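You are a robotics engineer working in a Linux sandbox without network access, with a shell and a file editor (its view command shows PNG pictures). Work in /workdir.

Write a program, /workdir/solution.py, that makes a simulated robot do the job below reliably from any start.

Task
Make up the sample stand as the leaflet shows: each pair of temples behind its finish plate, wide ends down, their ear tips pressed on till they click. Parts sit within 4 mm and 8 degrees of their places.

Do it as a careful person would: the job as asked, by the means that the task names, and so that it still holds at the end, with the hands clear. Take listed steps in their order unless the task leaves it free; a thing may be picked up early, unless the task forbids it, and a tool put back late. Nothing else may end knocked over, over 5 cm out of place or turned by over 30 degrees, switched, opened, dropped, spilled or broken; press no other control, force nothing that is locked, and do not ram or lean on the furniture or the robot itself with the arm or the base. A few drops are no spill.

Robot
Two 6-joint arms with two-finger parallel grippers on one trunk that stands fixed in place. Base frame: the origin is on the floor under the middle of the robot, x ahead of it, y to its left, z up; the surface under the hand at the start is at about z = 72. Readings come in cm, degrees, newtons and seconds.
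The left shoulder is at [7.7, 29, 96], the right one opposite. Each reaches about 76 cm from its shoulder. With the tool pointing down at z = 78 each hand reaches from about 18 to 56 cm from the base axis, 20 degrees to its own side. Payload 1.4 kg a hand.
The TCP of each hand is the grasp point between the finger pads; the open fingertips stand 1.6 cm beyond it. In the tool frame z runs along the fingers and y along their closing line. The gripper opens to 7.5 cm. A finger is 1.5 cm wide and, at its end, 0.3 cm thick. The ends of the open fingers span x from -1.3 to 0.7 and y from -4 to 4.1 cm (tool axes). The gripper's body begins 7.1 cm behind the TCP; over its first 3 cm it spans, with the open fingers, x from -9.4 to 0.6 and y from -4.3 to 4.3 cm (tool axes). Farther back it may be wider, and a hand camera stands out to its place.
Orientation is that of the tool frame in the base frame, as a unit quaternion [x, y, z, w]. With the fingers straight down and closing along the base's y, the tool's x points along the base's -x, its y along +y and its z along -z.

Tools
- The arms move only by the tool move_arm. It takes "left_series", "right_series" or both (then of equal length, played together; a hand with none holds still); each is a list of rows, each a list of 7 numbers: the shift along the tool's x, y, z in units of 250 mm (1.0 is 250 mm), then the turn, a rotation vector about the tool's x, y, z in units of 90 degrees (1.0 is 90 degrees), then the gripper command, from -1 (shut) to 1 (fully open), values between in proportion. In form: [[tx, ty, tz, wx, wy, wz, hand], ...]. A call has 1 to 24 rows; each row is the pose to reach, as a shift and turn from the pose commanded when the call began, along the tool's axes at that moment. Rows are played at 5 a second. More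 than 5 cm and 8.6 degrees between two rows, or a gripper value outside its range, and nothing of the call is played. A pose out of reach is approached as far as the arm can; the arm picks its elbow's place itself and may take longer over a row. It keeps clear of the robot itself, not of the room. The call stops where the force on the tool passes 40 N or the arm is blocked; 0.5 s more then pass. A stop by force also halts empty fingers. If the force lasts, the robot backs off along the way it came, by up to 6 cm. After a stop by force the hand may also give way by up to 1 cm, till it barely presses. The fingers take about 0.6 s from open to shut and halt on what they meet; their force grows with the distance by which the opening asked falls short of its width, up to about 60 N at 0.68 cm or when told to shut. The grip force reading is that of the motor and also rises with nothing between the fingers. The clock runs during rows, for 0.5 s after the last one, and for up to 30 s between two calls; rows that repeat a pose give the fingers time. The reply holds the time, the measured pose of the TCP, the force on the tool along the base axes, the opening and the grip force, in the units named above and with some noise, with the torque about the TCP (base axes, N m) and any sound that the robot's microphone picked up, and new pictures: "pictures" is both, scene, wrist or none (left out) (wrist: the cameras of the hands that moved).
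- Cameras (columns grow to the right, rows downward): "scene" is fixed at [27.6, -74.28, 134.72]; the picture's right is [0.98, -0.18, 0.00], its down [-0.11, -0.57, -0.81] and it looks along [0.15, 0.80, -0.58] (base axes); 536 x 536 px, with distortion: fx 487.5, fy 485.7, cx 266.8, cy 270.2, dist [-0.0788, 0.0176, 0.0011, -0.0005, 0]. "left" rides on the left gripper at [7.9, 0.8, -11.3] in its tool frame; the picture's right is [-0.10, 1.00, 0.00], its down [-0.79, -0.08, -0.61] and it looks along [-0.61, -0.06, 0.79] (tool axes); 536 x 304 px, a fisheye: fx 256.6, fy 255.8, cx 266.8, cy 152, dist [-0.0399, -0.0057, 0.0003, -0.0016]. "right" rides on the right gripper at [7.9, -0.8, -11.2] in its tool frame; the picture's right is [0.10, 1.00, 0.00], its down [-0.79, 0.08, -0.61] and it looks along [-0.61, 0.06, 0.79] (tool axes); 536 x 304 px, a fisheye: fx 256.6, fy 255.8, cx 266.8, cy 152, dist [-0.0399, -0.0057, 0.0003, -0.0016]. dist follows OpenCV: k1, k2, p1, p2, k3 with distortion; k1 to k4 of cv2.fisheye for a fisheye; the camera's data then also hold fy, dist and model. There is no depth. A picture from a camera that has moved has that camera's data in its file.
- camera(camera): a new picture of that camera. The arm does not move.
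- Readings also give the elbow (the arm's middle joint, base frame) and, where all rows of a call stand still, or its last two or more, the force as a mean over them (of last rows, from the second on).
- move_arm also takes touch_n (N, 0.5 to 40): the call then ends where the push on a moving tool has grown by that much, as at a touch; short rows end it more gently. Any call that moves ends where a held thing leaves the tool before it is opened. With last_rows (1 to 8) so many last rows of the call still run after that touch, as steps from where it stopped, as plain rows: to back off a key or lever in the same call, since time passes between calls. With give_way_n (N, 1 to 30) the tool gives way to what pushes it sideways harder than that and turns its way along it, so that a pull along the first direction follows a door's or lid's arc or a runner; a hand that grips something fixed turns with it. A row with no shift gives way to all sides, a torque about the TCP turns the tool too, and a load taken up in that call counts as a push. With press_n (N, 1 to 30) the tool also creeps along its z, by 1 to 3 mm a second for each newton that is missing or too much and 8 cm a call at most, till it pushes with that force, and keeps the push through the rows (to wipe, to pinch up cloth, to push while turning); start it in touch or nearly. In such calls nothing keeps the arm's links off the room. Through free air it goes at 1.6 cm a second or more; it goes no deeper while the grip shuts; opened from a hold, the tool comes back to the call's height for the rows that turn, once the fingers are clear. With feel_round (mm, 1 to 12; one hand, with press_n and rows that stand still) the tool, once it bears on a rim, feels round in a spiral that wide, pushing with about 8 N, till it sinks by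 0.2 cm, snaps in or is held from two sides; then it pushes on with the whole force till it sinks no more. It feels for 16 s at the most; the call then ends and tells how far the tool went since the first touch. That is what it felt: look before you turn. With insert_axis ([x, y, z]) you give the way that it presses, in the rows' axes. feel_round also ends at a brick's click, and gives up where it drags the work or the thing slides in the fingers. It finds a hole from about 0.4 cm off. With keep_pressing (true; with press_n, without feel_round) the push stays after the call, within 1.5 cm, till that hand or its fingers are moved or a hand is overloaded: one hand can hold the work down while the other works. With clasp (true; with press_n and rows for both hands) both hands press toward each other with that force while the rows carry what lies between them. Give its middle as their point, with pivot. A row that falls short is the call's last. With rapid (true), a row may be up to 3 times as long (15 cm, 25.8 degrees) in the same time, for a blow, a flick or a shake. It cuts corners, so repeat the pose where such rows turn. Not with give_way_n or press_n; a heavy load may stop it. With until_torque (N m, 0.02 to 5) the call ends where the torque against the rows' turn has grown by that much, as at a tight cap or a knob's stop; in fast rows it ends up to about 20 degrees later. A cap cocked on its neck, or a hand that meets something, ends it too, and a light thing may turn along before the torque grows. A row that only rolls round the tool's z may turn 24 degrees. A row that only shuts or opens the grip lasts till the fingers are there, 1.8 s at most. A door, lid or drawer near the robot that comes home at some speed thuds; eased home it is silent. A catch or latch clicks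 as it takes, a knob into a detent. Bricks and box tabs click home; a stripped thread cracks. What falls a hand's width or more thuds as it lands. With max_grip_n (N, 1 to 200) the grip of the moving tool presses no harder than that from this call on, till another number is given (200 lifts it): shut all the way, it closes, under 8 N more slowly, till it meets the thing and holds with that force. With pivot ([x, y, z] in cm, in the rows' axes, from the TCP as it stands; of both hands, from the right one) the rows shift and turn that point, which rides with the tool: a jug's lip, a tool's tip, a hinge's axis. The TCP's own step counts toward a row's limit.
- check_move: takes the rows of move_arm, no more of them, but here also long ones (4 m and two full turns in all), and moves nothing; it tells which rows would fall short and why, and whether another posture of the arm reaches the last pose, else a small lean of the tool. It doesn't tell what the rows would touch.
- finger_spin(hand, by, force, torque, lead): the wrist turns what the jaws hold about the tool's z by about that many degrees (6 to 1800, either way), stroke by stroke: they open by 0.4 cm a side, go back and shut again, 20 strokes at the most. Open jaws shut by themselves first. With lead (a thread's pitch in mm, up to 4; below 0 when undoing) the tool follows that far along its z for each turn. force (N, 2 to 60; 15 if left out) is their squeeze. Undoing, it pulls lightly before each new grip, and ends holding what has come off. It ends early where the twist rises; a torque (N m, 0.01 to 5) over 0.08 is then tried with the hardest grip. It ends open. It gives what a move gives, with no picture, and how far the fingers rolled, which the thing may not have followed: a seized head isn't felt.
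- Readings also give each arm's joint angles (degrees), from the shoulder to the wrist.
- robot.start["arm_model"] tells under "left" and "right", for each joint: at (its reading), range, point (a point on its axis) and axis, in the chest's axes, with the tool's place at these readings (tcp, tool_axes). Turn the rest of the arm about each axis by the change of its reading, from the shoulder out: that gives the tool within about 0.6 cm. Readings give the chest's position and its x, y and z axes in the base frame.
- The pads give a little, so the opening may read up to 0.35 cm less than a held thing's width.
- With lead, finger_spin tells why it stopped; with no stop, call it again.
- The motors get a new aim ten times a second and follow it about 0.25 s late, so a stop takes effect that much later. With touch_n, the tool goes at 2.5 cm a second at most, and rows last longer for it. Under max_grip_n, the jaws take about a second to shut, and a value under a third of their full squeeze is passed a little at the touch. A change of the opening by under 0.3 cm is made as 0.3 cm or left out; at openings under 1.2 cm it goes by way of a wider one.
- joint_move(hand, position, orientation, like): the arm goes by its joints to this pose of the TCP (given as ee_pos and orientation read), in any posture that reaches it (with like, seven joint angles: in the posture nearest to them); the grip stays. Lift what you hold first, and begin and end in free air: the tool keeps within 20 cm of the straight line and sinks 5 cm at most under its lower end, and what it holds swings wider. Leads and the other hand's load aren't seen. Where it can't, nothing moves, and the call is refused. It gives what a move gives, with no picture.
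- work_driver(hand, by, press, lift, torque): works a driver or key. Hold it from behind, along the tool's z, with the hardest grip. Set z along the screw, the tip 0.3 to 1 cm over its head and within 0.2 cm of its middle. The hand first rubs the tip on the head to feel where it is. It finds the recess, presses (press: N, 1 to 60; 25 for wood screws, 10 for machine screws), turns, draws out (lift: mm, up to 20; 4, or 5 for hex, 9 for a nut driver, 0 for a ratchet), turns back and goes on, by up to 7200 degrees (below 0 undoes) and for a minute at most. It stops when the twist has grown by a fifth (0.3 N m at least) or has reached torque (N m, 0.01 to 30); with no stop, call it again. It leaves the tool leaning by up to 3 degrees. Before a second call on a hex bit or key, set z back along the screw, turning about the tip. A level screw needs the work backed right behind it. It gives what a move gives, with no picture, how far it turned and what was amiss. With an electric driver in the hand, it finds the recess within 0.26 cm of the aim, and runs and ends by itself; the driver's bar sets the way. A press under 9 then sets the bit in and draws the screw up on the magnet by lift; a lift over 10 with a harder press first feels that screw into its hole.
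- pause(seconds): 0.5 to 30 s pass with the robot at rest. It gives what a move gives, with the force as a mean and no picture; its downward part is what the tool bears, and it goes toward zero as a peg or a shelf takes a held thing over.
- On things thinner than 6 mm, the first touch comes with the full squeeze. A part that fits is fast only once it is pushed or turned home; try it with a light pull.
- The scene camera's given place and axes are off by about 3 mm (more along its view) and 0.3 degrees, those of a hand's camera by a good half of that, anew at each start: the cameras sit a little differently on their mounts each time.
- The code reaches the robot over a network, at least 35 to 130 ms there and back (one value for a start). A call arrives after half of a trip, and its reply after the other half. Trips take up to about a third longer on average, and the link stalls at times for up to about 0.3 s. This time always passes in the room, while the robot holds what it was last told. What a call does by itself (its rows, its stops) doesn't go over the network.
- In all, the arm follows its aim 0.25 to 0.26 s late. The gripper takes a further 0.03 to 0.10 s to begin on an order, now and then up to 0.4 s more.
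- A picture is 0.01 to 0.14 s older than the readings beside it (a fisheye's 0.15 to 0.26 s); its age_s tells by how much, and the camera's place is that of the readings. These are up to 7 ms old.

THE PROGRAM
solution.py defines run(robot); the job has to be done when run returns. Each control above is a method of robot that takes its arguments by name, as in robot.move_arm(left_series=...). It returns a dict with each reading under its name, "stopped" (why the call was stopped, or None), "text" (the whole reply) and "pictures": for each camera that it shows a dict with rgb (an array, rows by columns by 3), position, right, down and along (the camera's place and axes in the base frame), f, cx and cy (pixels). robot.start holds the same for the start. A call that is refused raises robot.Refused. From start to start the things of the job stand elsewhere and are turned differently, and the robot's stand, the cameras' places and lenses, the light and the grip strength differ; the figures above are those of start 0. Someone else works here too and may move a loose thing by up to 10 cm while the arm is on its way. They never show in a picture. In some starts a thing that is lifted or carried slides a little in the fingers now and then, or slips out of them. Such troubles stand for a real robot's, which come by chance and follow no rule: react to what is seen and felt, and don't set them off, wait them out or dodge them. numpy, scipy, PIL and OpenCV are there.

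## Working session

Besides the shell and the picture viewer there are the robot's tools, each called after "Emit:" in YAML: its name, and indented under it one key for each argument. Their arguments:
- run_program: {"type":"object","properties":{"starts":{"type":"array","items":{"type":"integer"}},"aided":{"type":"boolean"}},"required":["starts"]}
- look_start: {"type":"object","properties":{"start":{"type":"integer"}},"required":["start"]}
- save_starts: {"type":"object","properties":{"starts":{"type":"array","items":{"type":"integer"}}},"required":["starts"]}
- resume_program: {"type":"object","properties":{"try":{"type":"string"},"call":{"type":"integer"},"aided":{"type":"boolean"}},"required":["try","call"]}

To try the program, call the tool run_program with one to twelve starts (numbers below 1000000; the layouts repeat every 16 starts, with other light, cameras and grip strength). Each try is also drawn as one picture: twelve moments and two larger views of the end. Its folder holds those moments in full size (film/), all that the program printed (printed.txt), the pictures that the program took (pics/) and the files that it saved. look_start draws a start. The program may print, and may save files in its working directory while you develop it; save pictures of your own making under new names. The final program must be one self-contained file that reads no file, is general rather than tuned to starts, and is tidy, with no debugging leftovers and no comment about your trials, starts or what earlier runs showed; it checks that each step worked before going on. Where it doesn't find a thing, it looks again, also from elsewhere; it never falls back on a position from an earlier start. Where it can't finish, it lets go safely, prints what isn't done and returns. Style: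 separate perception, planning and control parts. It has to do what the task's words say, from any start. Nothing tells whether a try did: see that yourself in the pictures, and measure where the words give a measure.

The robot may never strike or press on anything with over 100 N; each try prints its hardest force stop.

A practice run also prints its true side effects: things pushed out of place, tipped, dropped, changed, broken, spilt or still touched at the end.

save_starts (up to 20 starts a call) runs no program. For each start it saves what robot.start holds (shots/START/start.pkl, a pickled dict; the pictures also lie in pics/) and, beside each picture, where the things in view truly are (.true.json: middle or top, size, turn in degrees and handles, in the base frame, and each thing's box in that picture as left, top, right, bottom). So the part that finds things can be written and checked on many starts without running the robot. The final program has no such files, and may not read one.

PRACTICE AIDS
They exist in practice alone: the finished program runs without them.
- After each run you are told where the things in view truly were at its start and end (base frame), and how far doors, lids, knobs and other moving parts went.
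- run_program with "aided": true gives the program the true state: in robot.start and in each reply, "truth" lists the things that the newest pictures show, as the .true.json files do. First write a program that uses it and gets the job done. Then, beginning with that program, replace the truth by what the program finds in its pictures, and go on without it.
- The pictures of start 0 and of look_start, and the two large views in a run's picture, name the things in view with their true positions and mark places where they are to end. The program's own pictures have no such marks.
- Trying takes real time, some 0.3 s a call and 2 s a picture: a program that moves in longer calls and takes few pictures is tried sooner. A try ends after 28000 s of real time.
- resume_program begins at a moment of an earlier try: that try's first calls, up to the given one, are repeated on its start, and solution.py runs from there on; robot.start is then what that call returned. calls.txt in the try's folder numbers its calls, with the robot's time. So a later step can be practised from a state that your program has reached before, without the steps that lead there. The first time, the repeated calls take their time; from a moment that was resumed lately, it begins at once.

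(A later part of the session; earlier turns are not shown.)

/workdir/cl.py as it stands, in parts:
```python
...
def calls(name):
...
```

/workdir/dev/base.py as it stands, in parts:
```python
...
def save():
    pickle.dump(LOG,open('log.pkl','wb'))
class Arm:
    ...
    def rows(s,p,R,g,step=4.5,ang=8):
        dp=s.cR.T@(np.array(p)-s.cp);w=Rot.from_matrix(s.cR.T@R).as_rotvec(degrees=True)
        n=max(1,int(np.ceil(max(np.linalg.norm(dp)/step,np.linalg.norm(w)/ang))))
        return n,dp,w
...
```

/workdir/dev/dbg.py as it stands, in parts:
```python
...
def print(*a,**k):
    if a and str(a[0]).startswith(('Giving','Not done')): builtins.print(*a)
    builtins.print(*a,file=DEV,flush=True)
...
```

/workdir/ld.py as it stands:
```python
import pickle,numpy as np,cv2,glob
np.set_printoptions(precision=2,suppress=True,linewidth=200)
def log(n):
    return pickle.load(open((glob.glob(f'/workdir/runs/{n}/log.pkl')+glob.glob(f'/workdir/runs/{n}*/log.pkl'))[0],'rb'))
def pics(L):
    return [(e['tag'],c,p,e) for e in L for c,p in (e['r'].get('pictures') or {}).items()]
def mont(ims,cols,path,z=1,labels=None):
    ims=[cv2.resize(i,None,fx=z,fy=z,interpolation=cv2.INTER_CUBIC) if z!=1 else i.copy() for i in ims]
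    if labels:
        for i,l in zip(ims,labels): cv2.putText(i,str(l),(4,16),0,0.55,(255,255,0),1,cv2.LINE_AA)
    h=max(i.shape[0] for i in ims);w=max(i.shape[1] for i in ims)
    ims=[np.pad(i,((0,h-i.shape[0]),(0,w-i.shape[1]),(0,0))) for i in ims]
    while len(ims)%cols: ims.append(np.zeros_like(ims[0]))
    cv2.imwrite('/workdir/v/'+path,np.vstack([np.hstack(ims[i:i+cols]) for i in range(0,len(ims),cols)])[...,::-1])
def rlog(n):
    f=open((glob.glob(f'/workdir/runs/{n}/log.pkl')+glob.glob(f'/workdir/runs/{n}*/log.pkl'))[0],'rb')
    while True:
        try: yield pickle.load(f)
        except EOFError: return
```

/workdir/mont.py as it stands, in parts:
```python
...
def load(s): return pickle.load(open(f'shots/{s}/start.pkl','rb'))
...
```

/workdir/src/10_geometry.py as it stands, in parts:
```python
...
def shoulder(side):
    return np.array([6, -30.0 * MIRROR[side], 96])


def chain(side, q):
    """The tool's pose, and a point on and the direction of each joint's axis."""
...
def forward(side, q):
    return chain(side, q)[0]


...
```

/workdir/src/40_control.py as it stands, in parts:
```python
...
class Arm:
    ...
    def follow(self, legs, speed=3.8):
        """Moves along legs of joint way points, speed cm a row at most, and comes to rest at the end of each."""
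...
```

```bash
cd /workdir && python cl.py 022_start21 112 133 | grep -v pic | cut -c1-170; python cl.py 022_start21 266 303 | grep -v pic | cut -c1-170
```

```text
112 l  8 want [-0.19 -1.07  5.09 -4.57  0.   -0.18] got [-0.02 -0.59  5.25 -4.26 -0.01  0.01] miss [ 0.18  0.49  0.15  0.32 -0.01  0.19] [ 24.  65.  40.  35. 110.  26.]
115 l  6 want [-0.03  0.82 -1.81  0.13  0.57 -0.08] got [ 0.09  1.41 -2.73  0.16  0.6  -0.02] miss [ 0.11  0.59 -0.91  0.04  0.03  0.06] 
116 l  6 want [-0.   -0.47  0.7   0.   -0.   -0.74] got [-0.01 -0.07  0.39 -0.02  0.   -0.77] miss [-0.01  0.39 -0.31 -0.02  0.   -0.04] 
117 l  3 want [-0.   -0.4   0.32  0.   -0.   -0.  ] got [ 0.06 -0.08  0.3  -0.05  0.01 -0.02] miss [ 0.06  0.32 -0.01 -0.05  0.01 -0.02] 
118 l  3 want [-0.   -0.3  -0.    0.   -0.   -0.32] got [-0.11 -0.02  0.02 -0.02 -0.12 -0.4 ] miss [-0.11  0.28  0.02 -0.02 -0.12 -0.08] 
119 l  3 want [-0.   -0.31 -0.    0.   -0.19 -0.  ] got [ 0.12  0.03 -1.21  0.38 -0.16  0.03] miss [ 0.12  0.33 -1.21  0.38  0.03  0.03] 
120 l  3 want [-0.    0.    0.69  0.    0.31 -0.  ] got [-0.01  0.06 -0.4   0.43  0.37  0.  ] miss [-0.01  0.06 -1.09  0.43  0.06  0.  ] 
123 l  6 want [-0.04 -0.09  0.82  0.04 -0.07  1.54] got [-0.06 -0.09  0.89 -0.02 -0.08  1.68] miss [-0.02 -0.    0.07 -0.06 -0.01  0.14] 
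126 l  7 want [-0.05  1.11 -0.3   0.22 -0.01 -0.05] got [-0.05  0.59 -0.19  0.01  0.08  0.03] miss [-0.01 -0.53  0.1  -0.21  0.09  0.08] [ 24.  67.  37.  36. 111.  26.]
129 l  7 want [-0.02  0.98 -0.03  0.13 -0.05 -0.06] got [ 0.08  0.25 -0.21  0.12  0.1  -0.04] miss [ 0.1  -0.73 -0.18 -0.01  0.15  0.01] [ 24.  67.  37.  36. 111.  26.]
132 l  7 want [-0.05  0.   -1.98  2.04 -0.08 -0.02] got [-0.03 -0.05 -2.18  2.29 -0.08 -0.  ] miss [ 0.01 -0.05 -0.2   0.25  0.    0.02] [ 24.  67.  35.  39. 111.  26.]
133 l  7 want [-0.28 -0.51  1.43 -1.21 -0.93 -0.82] got [-0.19 -0.2   1.58 -1.11 -0.81 -0.68] miss [0.08 0.31 0.15 0.1  0.13 0.14] [ 23.  67.  37.  37. 110.  26.]
266 l  3 want [-0.    0.   -0.    0.    0.29 -0.  ] got [ 0.08 -0.01 -0.04  0.02  0.27 -0.03] miss [ 0.08 -0.01 -0.04  0.02 -0.02 -0.03] 
269 l  7 want [-0.08  0.91 -0.13  0.12 -0.1  -0.06] got [-0.08  0.31 -0.02  0.08 -0.02  0.  ] miss [ 0.01 -0.61  0.11 -0.04  0.07  0.06] [ 20.  61.  55.  24. 108.  23.]
272 l  7 want [-0.03  1.14 -0.23  0.16 -0.07 -0.03] got [ 0.07  0.28 -0.   -0.11  0.01  0.03] miss [ 0.1  -0.86  0.23 -0.27  0.08  0.05] [ 20.  61.  55.  24. 108.  23.]
275 l  7 want [-0.03 -0.5  -1.08  1.66 -0.04 -0.03] got [ 0.08 -0.1  -0.94  1.57  0.01 -0.02] miss [ 0.11  0.41  0.15 -0.09  0.05  0.01] [ 20.  61.  54.  25. 108.  23.]
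276 l  7 want [-0.2  -1.48  2.46 -2.44 -0.71 -0.81] got [-0.16 -1.01  2.53 -2.36 -0.91 -0.78] miss [ 0.04  0.47  0.07  0.08 -0.2   0.04] [ 20.  60.  56.  23. 107.  22.]
279 l  6 want [-0.05  0.01 -0.37 -0.37  0.66 -0.06] got [-0.   -0.01 -0.22 -0.21  0.62 -0.02] miss [ 0.05 -0.01  0.15  0.16 -0.04  0.04] 
280 l  3 want [-0.    0.   -0.   -0.3   0.19 -0.  ] got [ 0.02  0.02  0.   -0.3   0.1   0.02] miss [ 0.02  0.02  0.   -0.   -0.09  0.02] 
281 l  3 want [-0.    0.   -0.    0.    0.16 -0.  ] got [-0.01  0.01  0.   -0.   -0.03 -0.02] miss [-0.01  0.01  0.   -0.   -0.19 -0.02] 
282 l  3 want [-0.    0.   -0.    0.    0.16 -0.  ] got [ 0.06 -0.    0.    0.    0.02  0.01] miss [ 0.06 -0.    0.    0.   -0.14  0.01] 
283 l  3 want [-0.   0.  -0.   0.   0.3 -0. ] got [-0.03 -0.03 -0.01  0.01  0.38 -0.01] miss [-0.03 -0.03 -0.01  0.01  0.08 -0.01] 
284 l  3 want [-0.    0.   -0.    0.   -0.17 -0.  ] got [-0.03  0.    0.01 -0.   -0.07  0.02] miss [-0.03  0.    0.01 -0.    0.1   0.02] 
287 l  6 want [-0.05  0.04 -0.1   0.1  -0.11  0.86] got [-0.09 -0.   -0.01 -0.   -0.01  0.62] miss [-0.04 -0.05  0.09 -0.1   0.1  -0.25] 
288 l  3 want [-0.    0.   -0.    0.   -0.29 -0.  ] got [ 0.04 -0.   -0.01 -0.02 -0.27 -0.03] miss [ 0.04 -0.   -0.01 -0.02  0.02 -0.03] 
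291 l  6 want [-0.06  0.03 -0.05  0.1   0.37  0.63] got [-0.04 -0.01  0.01  0.01  0.16  0.51] miss [ 0.02 -0.04  0.06 -0.08 -0.22 -0.11] 
292 l  3 want [-0.    0.   -0.    0.    0.22 -0.  ] got [ 0.08 -0.01 -0.01 -0.01  0.12  0.  ] miss [ 0.08 -0.01 -0.01 -0.01 -0.1   0.  ] 
293 l  3 want [-0.    0.   -0.    0.    0.32 -0.  ] got [-0.01  0.01  0.01  0.01  0.39 -0.  ] miss [-0.01  0.01  0.01  0.01  0.07 -0.  ] 
296 l  7 want [-0.07  1.03 -0.05  0.11 -0.12 -0.04] got [-0.08  0.53  0.01 -0.01 -0.08 -0.03] miss [-0.01 -0.5   0.06 -0.12  0.04  0.01] [ 20.  61.  56.  23. 109.  23.]
299 l  7 want [-0.03  0.95 -0.16  0.16 -0.01 -0.03] got [ 0.04  0.08 -0.1   0.01  0.02  0.  ] miss [ 0.07 -0.87  0.06 -0.15  0.03  0.03] [ 20.  61.  56.  23. 109.  23.]
302 l  7 want [-0.03 -0.6  -0.97  1.55 -0.03 -0.03] got [ 0.06 -0.14 -1.01  1.8  -0.03  0.02] miss [ 0.09  0.46 -0.05  0.25 -0.    0.05] [ 20.  61.  55.  24. 109.  23.]
303 l  7 want [-0.15 -1.2   1.73 -1.73 -1.08 -1.11] got [-0.09 -0.95  1.62 -1.49 -1.09 -1.02] miss [ 0.06  0.24 -0.11  0.24 -0.01  0.09] [ 20.  60.  57.  23. 108.  22.]
```

```bash
cd /workdir && cat > t16.py <<'EOF'
from cl import *
SAG=np.array([0,.18,.18,0,0,0]);rows=[]
names=sys.argv[1:]
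for k,name in enumerate(names):
    for n,h,q0,A,q1,r in calls(name):
        if A is None or len(A)<7 or r['stopped'] or 'reach' in r['text']: continue
        if np.abs(A[-2]-A[-3]).max()>.01 or np.abs(A[-1]-A[-2]).max()<.1: continue
        lead=A[-2]-A[-1];goal=A[-1]+SAG;T=forward(h,q1);w=r[h+'_grip_width']
        _,p,_=chain(h,q1);rr=lambda x:np.linalg.norm((x-shoulder(h))[:2])
        rows.append(np.r_[k,h=='right',n,lead,q1-goal,goal-q0,q1,rr(p[2]),rr(p[3]),rr(T[:3,3]),w,T[2,3]-forward(h,q0)[2,3]])
R=np.array(rows);np.save('/tmp/follow.npy',R);print(R.shape)
EOF
python t16.py 022_start0 022_start2/ 022_start21 022_start22; cat > t17.py <<'EOF'
import numpy as np;np.set_printoptions(precision=2,suppress=True,linewidth=200)
R=np.load('/tmp/follow.npy');lead,miss,want,q=R[:,3:9],R[:,9:15],R[:,15:21],R[:,21:27];re,rf,rt,w,dz=R[:,27:].T
free=(w>1.2)|(dz>.5)|(np.abs(want).max(1)>10)
for j in range(6):
    for k in range(int(R[:,0].max())+1):
      for h in (0,1):
        m=free&(np.abs(lead[:,j])>.2)&(R[:,0]==k)&(R[:,1]==h)
        if m.sum()<12: continue
        d=np.sign(lead[m,j]);y=miss[m,j]-lead[m,j];x=(rt[m]-50)/10 if j<2 else (rt[m]-re[m]-33)/10 if j==2 else (rt[m]-rf[m]-6)/10
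        F=np.c_[-d,-d*x,1+0*d,x];W=np.ones(len(y))
        for _ in range(5): c=np.linalg.lstsq(F*W[:,None],y*W,rcond=None)[0];e=y-F@c;W=1/np.sqrt(1+(e/.2)**2)
        print('J',j+1,'run',k,'lr'[h],m.sum(),'lag,slope,sag,slope',c,'mad %.2f (was %.2f)'%(1.48*np.median(np.abs(e)),1.48*np.median(np.abs(miss[m,j]))))
EOF
python t17.py
```

```text
(501, 32)
J 1 run 0 l 31 lag,slope,sag,slope [ 0.38 -0.01 -0.01  0.05] mad 0.07 (was 0.12)
J 1 run 0 r 26 lag,slope,sag,slope [ 0.39 -0.02  0.03  0.02] mad 0.06 (was 0.14)
J 1 run 1 l 22 lag,slope,sag,slope [ 0.3  -0.05 -0.04 -0.01] mad 0.07 (was 0.08)
J 1 run 1 r 24 lag,slope,sag,slope [ 0.45  0.06 -0.    0.04] mad 0.11 (was 0.17)
J 1 run 2 l 27 lag,slope,sag,slope [ 0.4  -0.03  0.04 -0.01] mad 0.10 (was 0.13)
J 1 run 2 r 15 lag,slope,sag,slope [ 0.35 -0.04  0.05 -0.04] mad 0.11 (was 0.11)
J 1 run 3 l 17 lag,slope,sag,slope [ 0.3   0.03 -0.05 -0.07] mad 0.07 (was 0.07)
J 2 run 0 l 49 lag,slope,sag,slope [1.49 0.25 0.03 0.02] mad 0.12 (was 0.31)
J 2 run 0 r 60 lag,slope,sag,slope [ 1.63 -0.25 -0.28  0.46] mad 0.19 (was 0.84)
J 2 run 1 l 39 lag,slope,sag,slope [1.52 0.23 0.13 0.1 ] mad 0.24 (was 0.35)
J 2 run 1 r 34 lag,slope,sag,slope [ 1.54  0.31 -0.04  0.01] mad 0.33 (was 0.48)
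J 2 run 2 l 42 lag,slope,sag,slope [1.44 0.29 0.04 0.01] mad 0.28 (was 0.44)
J 2 run 2 r 22 lag,slope,sag,slope [ 1.35  0.02 -0.22 -0.01] mad 0.28 (was 0.41)
J 2 run 3 l 26 lag,slope,sag,slope [ 1.59  0.36 -0.04 -0.09] mad 0.27 (was 0.35)
J 2 run 3 r 14 lag,slope,sag,slope [2.58 0.75 0.99 0.47] mad 0.16 (was 0.29)
J 3 run 0 l 49 lag,slope,sag,slope [0.83 0.17 0.06 0.14] mad 0.34 (was 0.28)
J 3 run 0 r 35 lag,slope,sag,slope [ 0.85  0.12 -0.03  0.07] mad 0.16 (was 0.17)
J 3 run 1 l 39 lag,slope,sag,slope [0.94 0.31 0.15 0.11] mad 0.35 (was 0.45)
J 3 run 1 r 34 lag,slope,sag,slope [0.86 0.1  0.04 0.11] mad 0.34 (was 0.28)
J 3 run 2 l 46 lag,slope,sag,slope [ 0.94 -0.26 -0.17 -0.18] mad 0.54 (was 0.55)
J 3 run 2 r 22 lag,slope,sag,slope [ 0.63 -0.23  0.35 -0.25] mad 0.44 (was 0.89)
J 3 run 3 l 30 lag,slope,sag,slope [ 1.08  0.19 -0.07  0.03] mad 0.40 (was 0.42)
J 3 run 3 r 15 lag,slope,sag,slope [ 1.22  0.87  0.04 -0.19] mad 0.18 (was 0.26)
J 4 run 0 l 49 lag,slope,sag,slope [ 0.73  0.18 -0.09  0.06] mad 0.25 (was 0.30)
J 4 run 0 r 61 lag,slope,sag,slope [ 2.36  2.4  -1.57 -2.11] mad 0.67 (was 0.61)
J 4 run 1 l 39 lag,slope,sag,slope [ 0.8   0.34 -0.11 -0.16] mad 0.32 (was 0.41)
J 4 run 1 r 34 lag,slope,sag,slope [ 0.92  0.27  0.01 -0.07] mad 0.25 (was 0.35)
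J 4 run 2 l 46 lag,slope,sag,slope [ 0.92  0.14  0.31 -0.15] mad 0.33 (was 0.50)
J 4 run 2 r 22 lag,slope,sag,slope [ 0.63 -0.   -0.17  0.03] mad 0.30 (was 0.65)
J 4 run 3 l 30 lag,slope,sag,slope [0.73 0.18 0.08 0.3 ] mad 0.40 (was 0.34)
J 4 run 3 r 15 lag,slope,sag,slope [0.56 0.26 0.13 0.3 ] mad 0.23 (was 0.62)
J 5 run 0 l 30 lag,slope,sag,slope [ 0.83  0.01 -0.02 -0.02] mad 0.13 (was 0.29)
J 5 run 0 r 44 lag,slope,sag,slope [ 1.6   1.17 -0.69 -1.16] mad 0.31 (was 5.38)
J 5 run 1 l 22 lag,slope,sag,slope [ 0.7  -0.06 -0.04 -0.02] mad 0.07 (was 0.13)
J 5 run 1 r 23 lag,slope,sag,slope [ 0.62  0.11 -0.02 -0.1 ] mad 0.18 (was 0.25)
J 5 run 2 l 27 lag,slope,sag,slope [ 0.79  0.01 -0.08 -0.05] mad 0.20 (was 0.17)
J 5 run 2 r 15 lag,slope,sag,slope [0.8  0.02 0.14 0.17] mad 0.11 (was 0.22)
J 5 run 3 l 17 lag,slope,sag,slope [ 0.84  0.01  0.01 -0.13] mad 0.09 (was 0.23)
J 6 run 0 l 27 lag,slope,sag,slope [ 0.68 -0.01 -0.05 -0.03] mad 0.13 (was 0.15)
J 6 run 0 r 45 lag,slope,sag,slope [1.22 0.48 0.5  0.5 ] mad 0.18 (was 2.98)
J 6 run 1 l 22 lag,slope,sag,slope [ 0.69 -0.02 -0.    0.09] mad 0.10 (was 0.21)
J 6 run 1 r 22 lag,slope,sag,slope [ 0.5  -0.02 -0.04  0.04] mad 0.10 (was 0.18)
J 6 run 2 l 24 lag,slope,sag,slope [ 0.58  0.16  0.05 -0.08] mad 0.08 (was 0.21)
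J 6 run 2 r 16 lag,slope,sag,slope [0.6  0.18 0.02 0.01] mad 0.14 (was 0.19)
J 6 run 3 l 17 lag,slope,sag,slope [ 0.7   0.07 -0.06 -0.1 ] mad 0.20 (was 0.24)
```

```bash
cd /workdir; ls; wc -l src/*.py; cat mk.sh; cat dev/mode.py
```

```text
__pycache__
an3.py
cam0.py
cl.py
dev
dq.pkl
fake.py
feas.py
fit1.py
fit2.py
kin0.py
lay.py
ld.py
lib.py
mk.sh
mont.py
off.py
ov.py
pics
runs
shots
sim.py
solution.py
src
start0
t1.py
t10.py
t11.py
t12.py
t13.py
t14.py
t15.py
t16.py
t17.py
t2.py
t3.py
t4.py
t5.py
t6.py
t7.py
t8.py
t9.py
tr.py
trk0.py
v
  153 src/10_geometry.py
  276 src/20_vision.py
  167 src/22_belief.py
  265 src/24_world.py
  193 src/26_search.py
  257 src/30_planning.py
  154 src/40_control.py
  262 src/50_hand.py
  160 src/60_job.py
 1887 total
#!/bin/bash
# ./mk.sh [final | RUN N]; dev/mode.py (if present) is appended to dev builds
cd /workdir
if [ "$1" = final ]; then cat src/*.py > solution.py
elif [ -n "$1" ]; then (cat src/*.py; echo "REPLAY=('$(ls -d /workdir/runs/$1*|head -1)/log.pkl',$2)"; cat dev/dbg.py dev/mode.py 2>/dev/null) > solution.py
else cat src/*.py dev/dbg.py dev/mode.py > solution.py 2>/dev/null; fi
python -m py_compile solution.py
STEPS=[(TEMPLE, FINISHES[:2]), (TIP, FINISHES[:2]), (PLATE, FINISHES)]
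ATTEMPTS=4
```

```bash
cd /workdir; cat src/10_geometry.py src/20_vision.py
```

```text
"""Makes up the sample stand: temples, then ear tips, then finish plates.

Lengths are in cm, angles in degrees, poses are 4 x 4 matrices in the base frame.
"""
import functools
import itertools

import cv2
import numpy as np
from scipy.optimize import linear_sum_assignment
from scipy.spatial import ConvexHull
from scipy.spatial.distance import cdist
from scipy.spatial.transform import Rotation

# ======================================================================================
# Geometry and kinematics
# ======================================================================================

X, Y, Z = np.eye(3)
SIDES = ("left", "right")
OTHER = {"left": "right", "right": "left"}
MIRROR = {"left": -1, "right": 1}
JOINT_RANGE = np.array([[-148, 173], [-88, 118], [24, 175], [-88, 88], [2, 178], [-118, 118]], float)
UPPER_ARM = 26.4
FOREARM = np.array([24.5, 0, 6.0])
WRIST_LINK = 7.4
WRIST_TO_TCP = np.array([-4.4, 0, -16.63])
POINTING_DOWN = np.diag([-1.0, 1, -1])


def unit(v):
    return v / (np.linalg.norm(v, axis=-1, keepdims=True) + 1e-12)


def about(axis, degrees):
    """Rotation matrix about coordinate axis 0, 1 or 2."""
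    c, s = np.cos(np.radians(degrees)), np.sin(np.radians(degrees))
    i, j = (axis + 1) % 3, (axis + 2) % 3
    m = np.eye(3)
    m[i, i], m[i, j], m[j, i], m[j, j] = c, -s, s, c
    return m


def turn(vector):
    return cv2.Rodrigues(np.radians(np.asarray(vector, float)))[0]


def turn_of(matrix):
    return Rotation.from_matrix(matrix[:3, :3]).as_rotvec(degrees=True)


def pose(position=(0, 0, 0), rotation=None):
    m = np.eye(4)
    m[:3, 3] = position
    if rotation is not None:
        m[:3, :3] = rotation
    return m


HALF_TURN = pose(rotation=about(2, 180))


def inverse(m):
    return pose(-m[:3, 3] @ m[:3, :3], m[:3, :3].T)


def apply(m, points):
    return np.asarray(points, float) @ m[:3, :3].T + m[:3, 3]


def raised(m, height):
    return pose(height * Z) @ m


def heading(m):
    return np.degrees(np.arctan2(m[1, 0], m[0, 0]))


def corners(low, high):
    return np.array(list(itertools.product(*zip(low, high))), float)


def shoulder(side):
    return np.array([6, -30.0 * MIRROR[side], 96])


def chain(side, q):
    """The tool's pose, and a point on and the direction of each joint's axis."""
    s = MIRROR[side]
    r1 = about(2, s * q[0])
    r2 = r1 @ about(1, q[1])
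    r3 = r2 @ about(1, q[2] - 90)
    r4 = r3 @ about(1, q[3] - 90)
    r6 = r4 @ about(0, -s * (q[4] - 90)) @ about(2, -s * q[5])
    base = shoulder(side)
    upper = base + 2 * r1[:, 0]
    elbow = upper + UPPER_ARM * r2[:, 2]
    fore = elbow + r3 @ FOREARM
    wrist = fore - WRIST_LINK * r4[:, 2]
    tool = pose(wrist + r6 @ WRIST_TO_TCP, r6 @ POINTING_DOWN)
    axes = [s * Z, r1[:, 1], r1[:, 1], r1[:, 1], -s * r4[:, 0], -s * r6[:, 2]]
    return tool, np.array([base, upper, elbow, fore, wrist, wrist]), np.array(axes)


def forward(side, q):
    return chain(side, q)[0]


def jacobian(side, q, point):
    """Shift (cm) of a point of the tool, and the tool's turn, for a degree at each joint."""
    _, points, axes = chain(side, q)
    return np.vstack([np.radians(np.cross(axes, point - points)).T, axes.T])


def joints_for(side, tool):
    """Joint angles that give this pose of the tool, or None beyond the arm's length."""
    s = MIRROR[side]
    r6 = tool[:3, :3] @ POINTING_DOWN
    wrist = tool[:3, 3] - r6 @ WRIST_TO_TCP - shoulder(side)
    swing = np.degrees(np.arctan2(wrist[1], wrist[0]))
    m = about(2, -swing) @ r6
    lean = np.arctan2(m[0, 2], m[2, 2])
    out = np.hypot(wrist[0], wrist[1]) + WRIST_LINK * np.sin(lean) - 2
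    up = wrist[2] + WRIST_LINK * np.cos(lean)
    fore = np.linalg.norm(FOREARM)
    cosine = (out ** 2 + up ** 2 - UPPER_ARM ** 2 - fore ** 2) / (2 * UPPER_ARM * fore)
    if abs(cosine) > 1:
        return None
    bend = np.arccos(cosine)
    q2 = np.degrees(np.arctan2(out, up) - np.arctan2(fore * np.sin(bend), UPPER_ARM + fore * cosine))
    q3 = np.degrees(bend + np.arctan2(FOREARM[2], FOREARM[0]))
    q5 = 90 + s * np.degrees(np.arcsin(np.clip(m[1, 2], -1, 1)))
    q6 = -s * np.degrees(np.arctan2(m[1, 0], m[1, 1]))
    return np.array([s * swing, q2, q3, np.degrees(lean) - q2 - q3 + 180, q5, q6])


def joint_room(q):
    """Degrees left to the nearest joint limit."""
    return -np.inf if q is None else min((q - JOINT_RANGE[:, 0]).min(), (JOINT_RANGE[:, 1] - q).min())


def gripper_pieces(opening):
    """The gripper as convex pieces (their corners) in the tool frame."""
    pieces = []
    for s in (1, -1):
        def ring(back, z, thickness):
            return [(x, s * (opening / 2 + y), z) for x in (back, 0.6) for y in (0, thickness)]
        rings = [ring(-0.55, 1.6, 0.28), ring(-2.9, -0.7, 0.68), ring(-5.3, -3, 1.56),
                 ring(-9.7, -4.6, 2.2) + ring(-9.7, -6, 2.5)]
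        pieces += [np.array(a + b) for a, b in zip(rings, rings[1:])]
    return pieces + [corners((-10, -4.3, -8.3), (0.6, 4.3, -6)), corners((-7.4, -3, -20), (-1.4, 3, -8.3)),
                     corners((6.4, -2.4, -13.5), (9.6, 2.4, -9.8)), corners((-2, -1.5, -13), (7, 1.5, -11))]

# ======================================================================================
# Perception: pictures, shapes and their edges
# ======================================================================================

CAMERA_MOUNT = {"left": pose((7.90, 0.77, -11.24), turn((-28.46, -31.38, 91.79))),
                "right": pose((7.90, -0.77, -11.22), turn((-30.58, -27.73, 81.12)))}


class Picture:
    """A picture with its lens. Colours are kept as logarithms: brightness, redness and blueness."""

    def __init__(self, name, data):
        self.name = name
        self.rgb = np.asarray(data["rgb"])
        u, _, v = np.linalg.svd(np.column_stack([data["right"], data["down"], data["along"]]))
        self.stated_pose = pose(data["position"], u @ v)
        self.focal = np.array([data["f"], data["fy"]])
        self.centre = np.array([data["cx"], data["cy"]])
        self.distortion = np.array(data["dist"])
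        self.fisheye = data["model"] == "fisheye"
        smooth = cv2.GaussianBlur(self.rgb.astype(np.float32), (0, 0), 0.55)
        red, green, blue = np.moveaxis(np.log(smooth + 18), 2, 0)
        self.colours = np.dstack([np.log(smooth.mean(2) + 18), red - green, blue - green])
        self.grey = np.array([4.6, 0, 0])

    def project(self, points):
        """Pixels of points given in the camera's frame."""
        k = self.distortion
        if self.fisheye:
            radius = np.hypot(points[..., 0], points[..., 1]) + 1e-9
            angle = np.minimum(np.arctan2(radius, points[..., 2]), 1.4)
            plane = points[..., :2] * (angle * np.polyval([*k[::-1], 1], angle ** 2) / radius)[..., None]
        else:
            x, y = np.moveaxis(np.clip(points[..., :2] / np.maximum(points[..., 2:], 1e-3), -2, 2), -1, 0)
            r2 = x * x + y * y
            gain = 1 + r2 * (k[0] + r2 * (k[1] + r2 * k[4]))
            plane = np.stack([x * gain + 2 * k[2] * x * y + k[3] * (r2 + 2 * x * x),
                              y * gain + 2 * k[3] * x * y + k[2] * (r2 + 2 * y * y)], -1)
        return plane * self.focal + self.centre

    def inside(self, pixels, margin=3):
        size = np.array(self.rgb.shape[1::-1])
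        within = ((pixels >= margin) & (pixels <= size - 1 - margin)).all(-1)
        if self.fisheye:
            within &= np.linalg.norm(pixels - self.centre, axis=-1) < 1.01 * self.focal[0] - margin
        return within

    def at(self, pixels):
        """Colours at any array of pixels, relative to the table's grey."""
        flat = np.ascontiguousarray(pixels, np.float32).reshape(len(pixels), -1, 2)
        values = cv2.remap(self.colours, flat, None, cv2.INTER_LINEAR, borderMode=cv2.BORDER_REPLICATE)
        return values.reshape(*pixels.shape[:-1], 3) - self.grey.astype(np.float32)


CREASE, OUTLINE, SHAFT, END = range(4)
EDGE = np.dtype([("point", float, 3), ("along", float, 3), ("outward", float, 3), ("half", float), ("kind", int)])


def edges_of(point, along, outward, half, kind):
    edges = np.zeros(len(point), EDGE)
    edges["point"], edges["along"], edges["outward"] = point, along, outward
    edges["half"], edges["kind"] = half, kind
    return edges


class Solid:
    """A convex piece, for hiding and for clearance."""

    def __init__(self, points):
        hull = ConvexHull(points)
        self.points = hull.points[hull.vertices]
        self.planes = np.unique(hull.equations.round(5), axis=0)
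        self.filling = np.array([(a + b) / 2 for a, b in itertools.combinations_with_replacement(self.points, 2)])

    def distance(self, points):
        """Never more than the true distance; below zero inside."""
        return (points @ self.planes[:, :3].T + self.planes[:, 3]).max(-1)

    def hides(self, eye, points, margin):
        start = self.planes[:, :3] @ eye + self.planes[:, 3] - margin
        slope = (points - eye) @ self.planes[:, :3].T
        crossing = -start / np.where(np.abs(slope) < 1e-9, 1e-9, slope)
        enters = np.where(slope < 0, crossing, 0).max(1)
        leaves = np.where(slope >= 0, crossing, 1).min(1)
        return np.maximum(enters, 0) < np.minimum(leaves, 1)


class Prism:
    """A y-z outline (counter-clockwise) drawn along x. Its pieces are the corners of each convex part."""

    def __init__(self, outline, length, pieces=None, spacing=0.35, padding=0):
        ring = np.array([(0, y, z) for y, z in outline], float)
        normals = unit(np.cross(np.roll(ring, -1, 0) - ring, X))
        half = X * length / 2
        self.solids = [Solid(np.vstack([ring[piece] - half, ring[piece] + half])) for piece in pieces or [slice(None)]]
        lines, surface = [], []
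        for i, (a, b) in enumerate(zip(ring, np.roll(ring, -1, 0))):
            lines += [(a - half, a + half, normals[i - 1], normals[i]),
                      (a - half, b - half, -X, normals[i]), (a + half, b + half, X, normals[i])]
            rows, columns = (2 + int(span / (2.5 * spacing)) for span in (np.linalg.norm(b - a), length))
            if normals[i, 2] > -0.5:
                surface += [np.linspace(p - half, p + half, columns) for p in np.linspace(a, b, rows)]
        self.spheres = np.pad(np.vstack(surface), ((0, 0), (0, 1)), constant_values=padding)
        rows = []
        for a, b, first, second in lines:
            count = max(1, int(np.linalg.norm(b - a) / spacing))
            rows += [(a + (b - a) * (k + 0.5) / count, unit(b - a), first, second) for k in range(count)]
        self.samples = np.array(rows)

    def edges(self, eye):
        point, along, first, second = np.moveaxis(self.samples, 1, 0)
        sight = unit(eye - point)
        facing = np.column_stack([(sight * first).sum(1), (sight * second).sum(1)])
        kind = np.where(facing.min(1) > 0, CREASE, OUTLINE)
        return edges_of(point, along, first + second, 0, kind)[facing.max(1) > 0]


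def block(length, depth, height, spacing=0.35):
    back = depth / 2
    return Prism([(-back, 0), (back, 0), (back, height), (-back, height)], length, spacing=spacing)


class Rod:
    """A slim part along z, given by rows of height, half width and half thickness."""

    def __init__(self, sections, squareness):
        self.sections = np.array(sections, float)
        angle = np.radians(np.arange(0, 360, 15))
        ring = np.column_stack([np.cos(angle), np.sin(angle)])
        self.ring = np.sign(ring) * np.abs(ring) ** (2 / squareness)
        self.points = np.array([(a * x, b * y, z) for z, a, b in sections for x, y in self.ring])
        self.solids = [Solid(corners(self.points.min(0), self.points.max(0)))]
        z, half = self.sections.T[:2]
        heights = np.linspace(0.2, z[-1] - 0.3, int(z[-1] / 0.5))
        self.spheres = np.column_stack([heights[:, None] * Z, np.interp(heights, z, half)])

    def edges(self, eye):
        z, a, b = self.sections.T
        heights = np.arange(0.3, z[-1] - 0.45, 0.25)
        across = unit(np.cross(Z, eye))
        radii = np.column_stack([np.interp(heights, z, a), np.interp(heights, z, b)])
        half = ((radii * across[:2]) @ self.ring.T).max(1)
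        found = [edges_of(heights[:, None] * Z, Z, across, half, SHAFT)]
        for height, way, width in ((0, -Z, half[0]), (z[-1], Z, half[-1])):
            outward = unit(np.cross(np.cross(height * Z - eye, way), height * Z - eye))
            point = self.points[np.argmax(self.points @ outward)]
            found.append(edges_of([point - (point @ across) * across], across, outward, width, END))
        return np.concatenate(found)


class OpenFingers:
    """The outline of the fully open fingers, as their own camera sees it."""

    solids = []

    def __init__(self):
        inner = [(-0.55, 3.72, 1.6), (-5.3, 4.12, -3)]
        outer = [(0.6, 4.02, 1.6), (0.6, 4.2, 0.3), (0.6, 4.5, -0.9), (0.6, 5.31, -3)]
        found = []
        for side, (line, way) in itertools.product((1, -1), ((inner, -1), (outer, 1))):
            line = np.array(line) * (1, side, 1)
            for a, b in zip(line, line[1:]):
                points = np.linspace(a, b, int(np.linalg.norm(b - a) / 0.25))[1:]
                found.append(edges_of(points, unit(b - a), way * side * Y, 0, OUTLINE))
        self.outline = np.concatenate(found)

    def edges(self, eye):
        return self.outline


# Brightness, redness and blueness against the table's grey, each with its spread.
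COLOURS = {
    "grey": ((0.3, 0, 0), (0.6, 0.07, 0.07)),
    "white": ((0.75, 0.02, 0), (0.22, 0.07, 0.07)),
    "tan": ((0.1, 0.14, -0.19), (0.6, 0.06, 0.08)),
    "gold": ((0, 0.22, -0.56), (0.5, 0.08, 0.17)),
    "nickel": ((0.25, 0.03, 0), (0.5, 0.05, 0.05)),
    "copper": ((-0.1, 0.5, -0.26), (0.5, 0.15, 0.12)),
    "black": ((-0.85, 0.03, 0.04), (0.28, 0.08, 0.08)),
    "brown": ((-0.5, 0.45, -0.22), (0.4, 0.13, 0.1)),
    "blue": ((-0.2, -0.36, 0.6), (0.5, 0.15, 0.16)),
    "green": ((-0.45, -0.6, -0.35), (0.45, 0.2, 0.13)),
    "red": ((-0.15, 1.03, -0.02), (0.45, 0.2, 0.1)),
}


def likeness(colours, name):
    """From 0 to 1: how well colours fit the named one."""
    if name not in COLOURS:
        return np.ones(colours.shape[:-1])
    mean, spread = COLOURS[name]
    return 1 / (1 + (((colours - mean) / spread) ** 2).sum(-1) ** 2 / 25)


PROFILE_STEP = 0.5
CANDIDATES = 4


def edge_candidates(picture, pixels, normals, half, kind, colour, reach):
    """Searches along each normal. Gives the shifts (pixels) of the likeliest edges and their worth."""
    pad = 14
    shifts = np.arange(-np.ceil(reach.max()) - pad, np.ceil(reach.max()) + pad + 0.1, PROFILE_STEP)
    tangents = normals[:, ::-1] * (1, -1)
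    line = pixels[:, None] + shifts[:, None] * normals[:, None]

    def beside(distance):
        return picture.at(line + (distance * tangents)[:, None])

    def moved(values, distance):
        steps = np.round(np.broadcast_to(distance, len(values)) / PROFILE_STEP).astype(int)
        index = np.clip(np.arange(len(shifts)) + steps[:, None], 0, len(shifts) - 1)
        return values[np.arange(len(values))[:, None], index]

    smear = np.where(kind == END, 0.3 * half, 1.2)[:, None]
    profile = (beside(-smear) + beside(0 * smear) + beside(smear)) / 3
    change = moved(profile, -1) - moved(profile, 1)
    strength = np.linalg.norm(change, axis=2)
    alike = likeness(profile, colour)
    if (kind >= SHAFT).any():
        width = np.maximum(half, 1.2)
        rising, falling = -moved(change, -width), moved(change, width)
        sides = np.sqrt(moved(strength, -width) * moved(strength, width))
        closed = (unit(rising) * unit(falling)).sum(2)
        flanks = np.stack([profile - beside(way * (half + 2.5)[:, None]) for way in (1, -1)])
        ridge = np.linalg.norm(flanks, axis=3).min(0)
        within, beyond = (sum(moved(ridge, way * d) for d in (1.5, 3, 4.5)) / 3 for way in (-1, 1))
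        shaft = (kind == SHAFT)[:, None]
        trust = np.where(shaft, alike * np.clip(1.2 + closed, 0.2, 1),
                         moved(alike, -2.5) * np.clip(1.3 - 1.3 * beyond / (within + 1e-3), 0, 1))
        strength = np.where(shaft, sides, strength)
    else:
        trust = np.maximum(moved(alike, -2), moved(alike, -1.5))
        if colour == "grey":
            differs = np.where(change[..., 0] > 0, 1, 0.5) * (0.3 + 0.7 * moved(alike, 2))
        else:
            differs = np.where(moved(alike, 2.5) <= trust, 1, 0.4)
        trust = trust * np.where((kind == OUTLINE)[:, None], differs, 0.7)
    before, after = moved(strength, -PROFILE_STEP), moved(strength, PROFILE_STEP)
    peak = (strength >= before) & (strength > after) & (np.abs(shifts) <= reach[:, None])
    worth = peak * trust * strength ** 2 / (strength ** 2 + 0.06 ** 2)
    exact = shifts + PROFILE_STEP * np.clip((before - after) / (2 * (before - 2 * strength + after) - 1e-9), -1, 1)
    best = np.argsort(-worth, axis=1)[:, :CANDIDATES]
    return np.take_along_axis(exact, best, 1), np.take_along_axis(worth, best, 1)


def best_shift(model, shifts, worth, noise, random):
    """Finds z, a priori standard normal, for which model @ z meets the most candidates.

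    Gives z and the weight that each edge has in it.
    """
    def votes(z, blur):
        gaps = shifts - (z @ model.T)[..., None]
        return worth * np.exp(-0.5 * (gaps / blur) ** 2)

    def score(z, blur):
        return (votes(z, blur).max(-1) / noise ** 2).sum(-1) - 0.5 * (z ** 2).sum(-1)

    size = model.shape[1]
    spread = np.sqrt((model ** 2).sum(1).mean())
    blurs = np.geomspace(max(0.3 * spread, 1.2), 0.6, 7)
    starts = np.zeros((1, size))
    if spread > 1:
        trials = 1.3 * random.standard_normal((int(min(1500, 150 * spread)), size))
        scores = np.concatenate([score(batch, blurs[0]) for batch in np.array_split(trials, 10)])
        starts = np.vstack([starts, trials[np.argsort(-scores)[:12]]])
    z = starts
    for blur in np.repeat(blurs, 2):
        vote = votes(z, blur)
        total = vote.sum(-1) + 1e-12
        weight = total / (total + 0.25) / noise ** 2 / max(1, blur) ** 2
        aim = (vote * shifts).sum(-1) / total
        normal = np.eye(size) + (model.T * weight[:, None]) @ model
        z = np.linalg.solve(normal, ((weight * aim) @ model)[..., None])[..., 0]
    best = np.argmax(score(z, 0.8))
    return z[best], weight[best], votes(z[best], 0.8).max(-1)
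```

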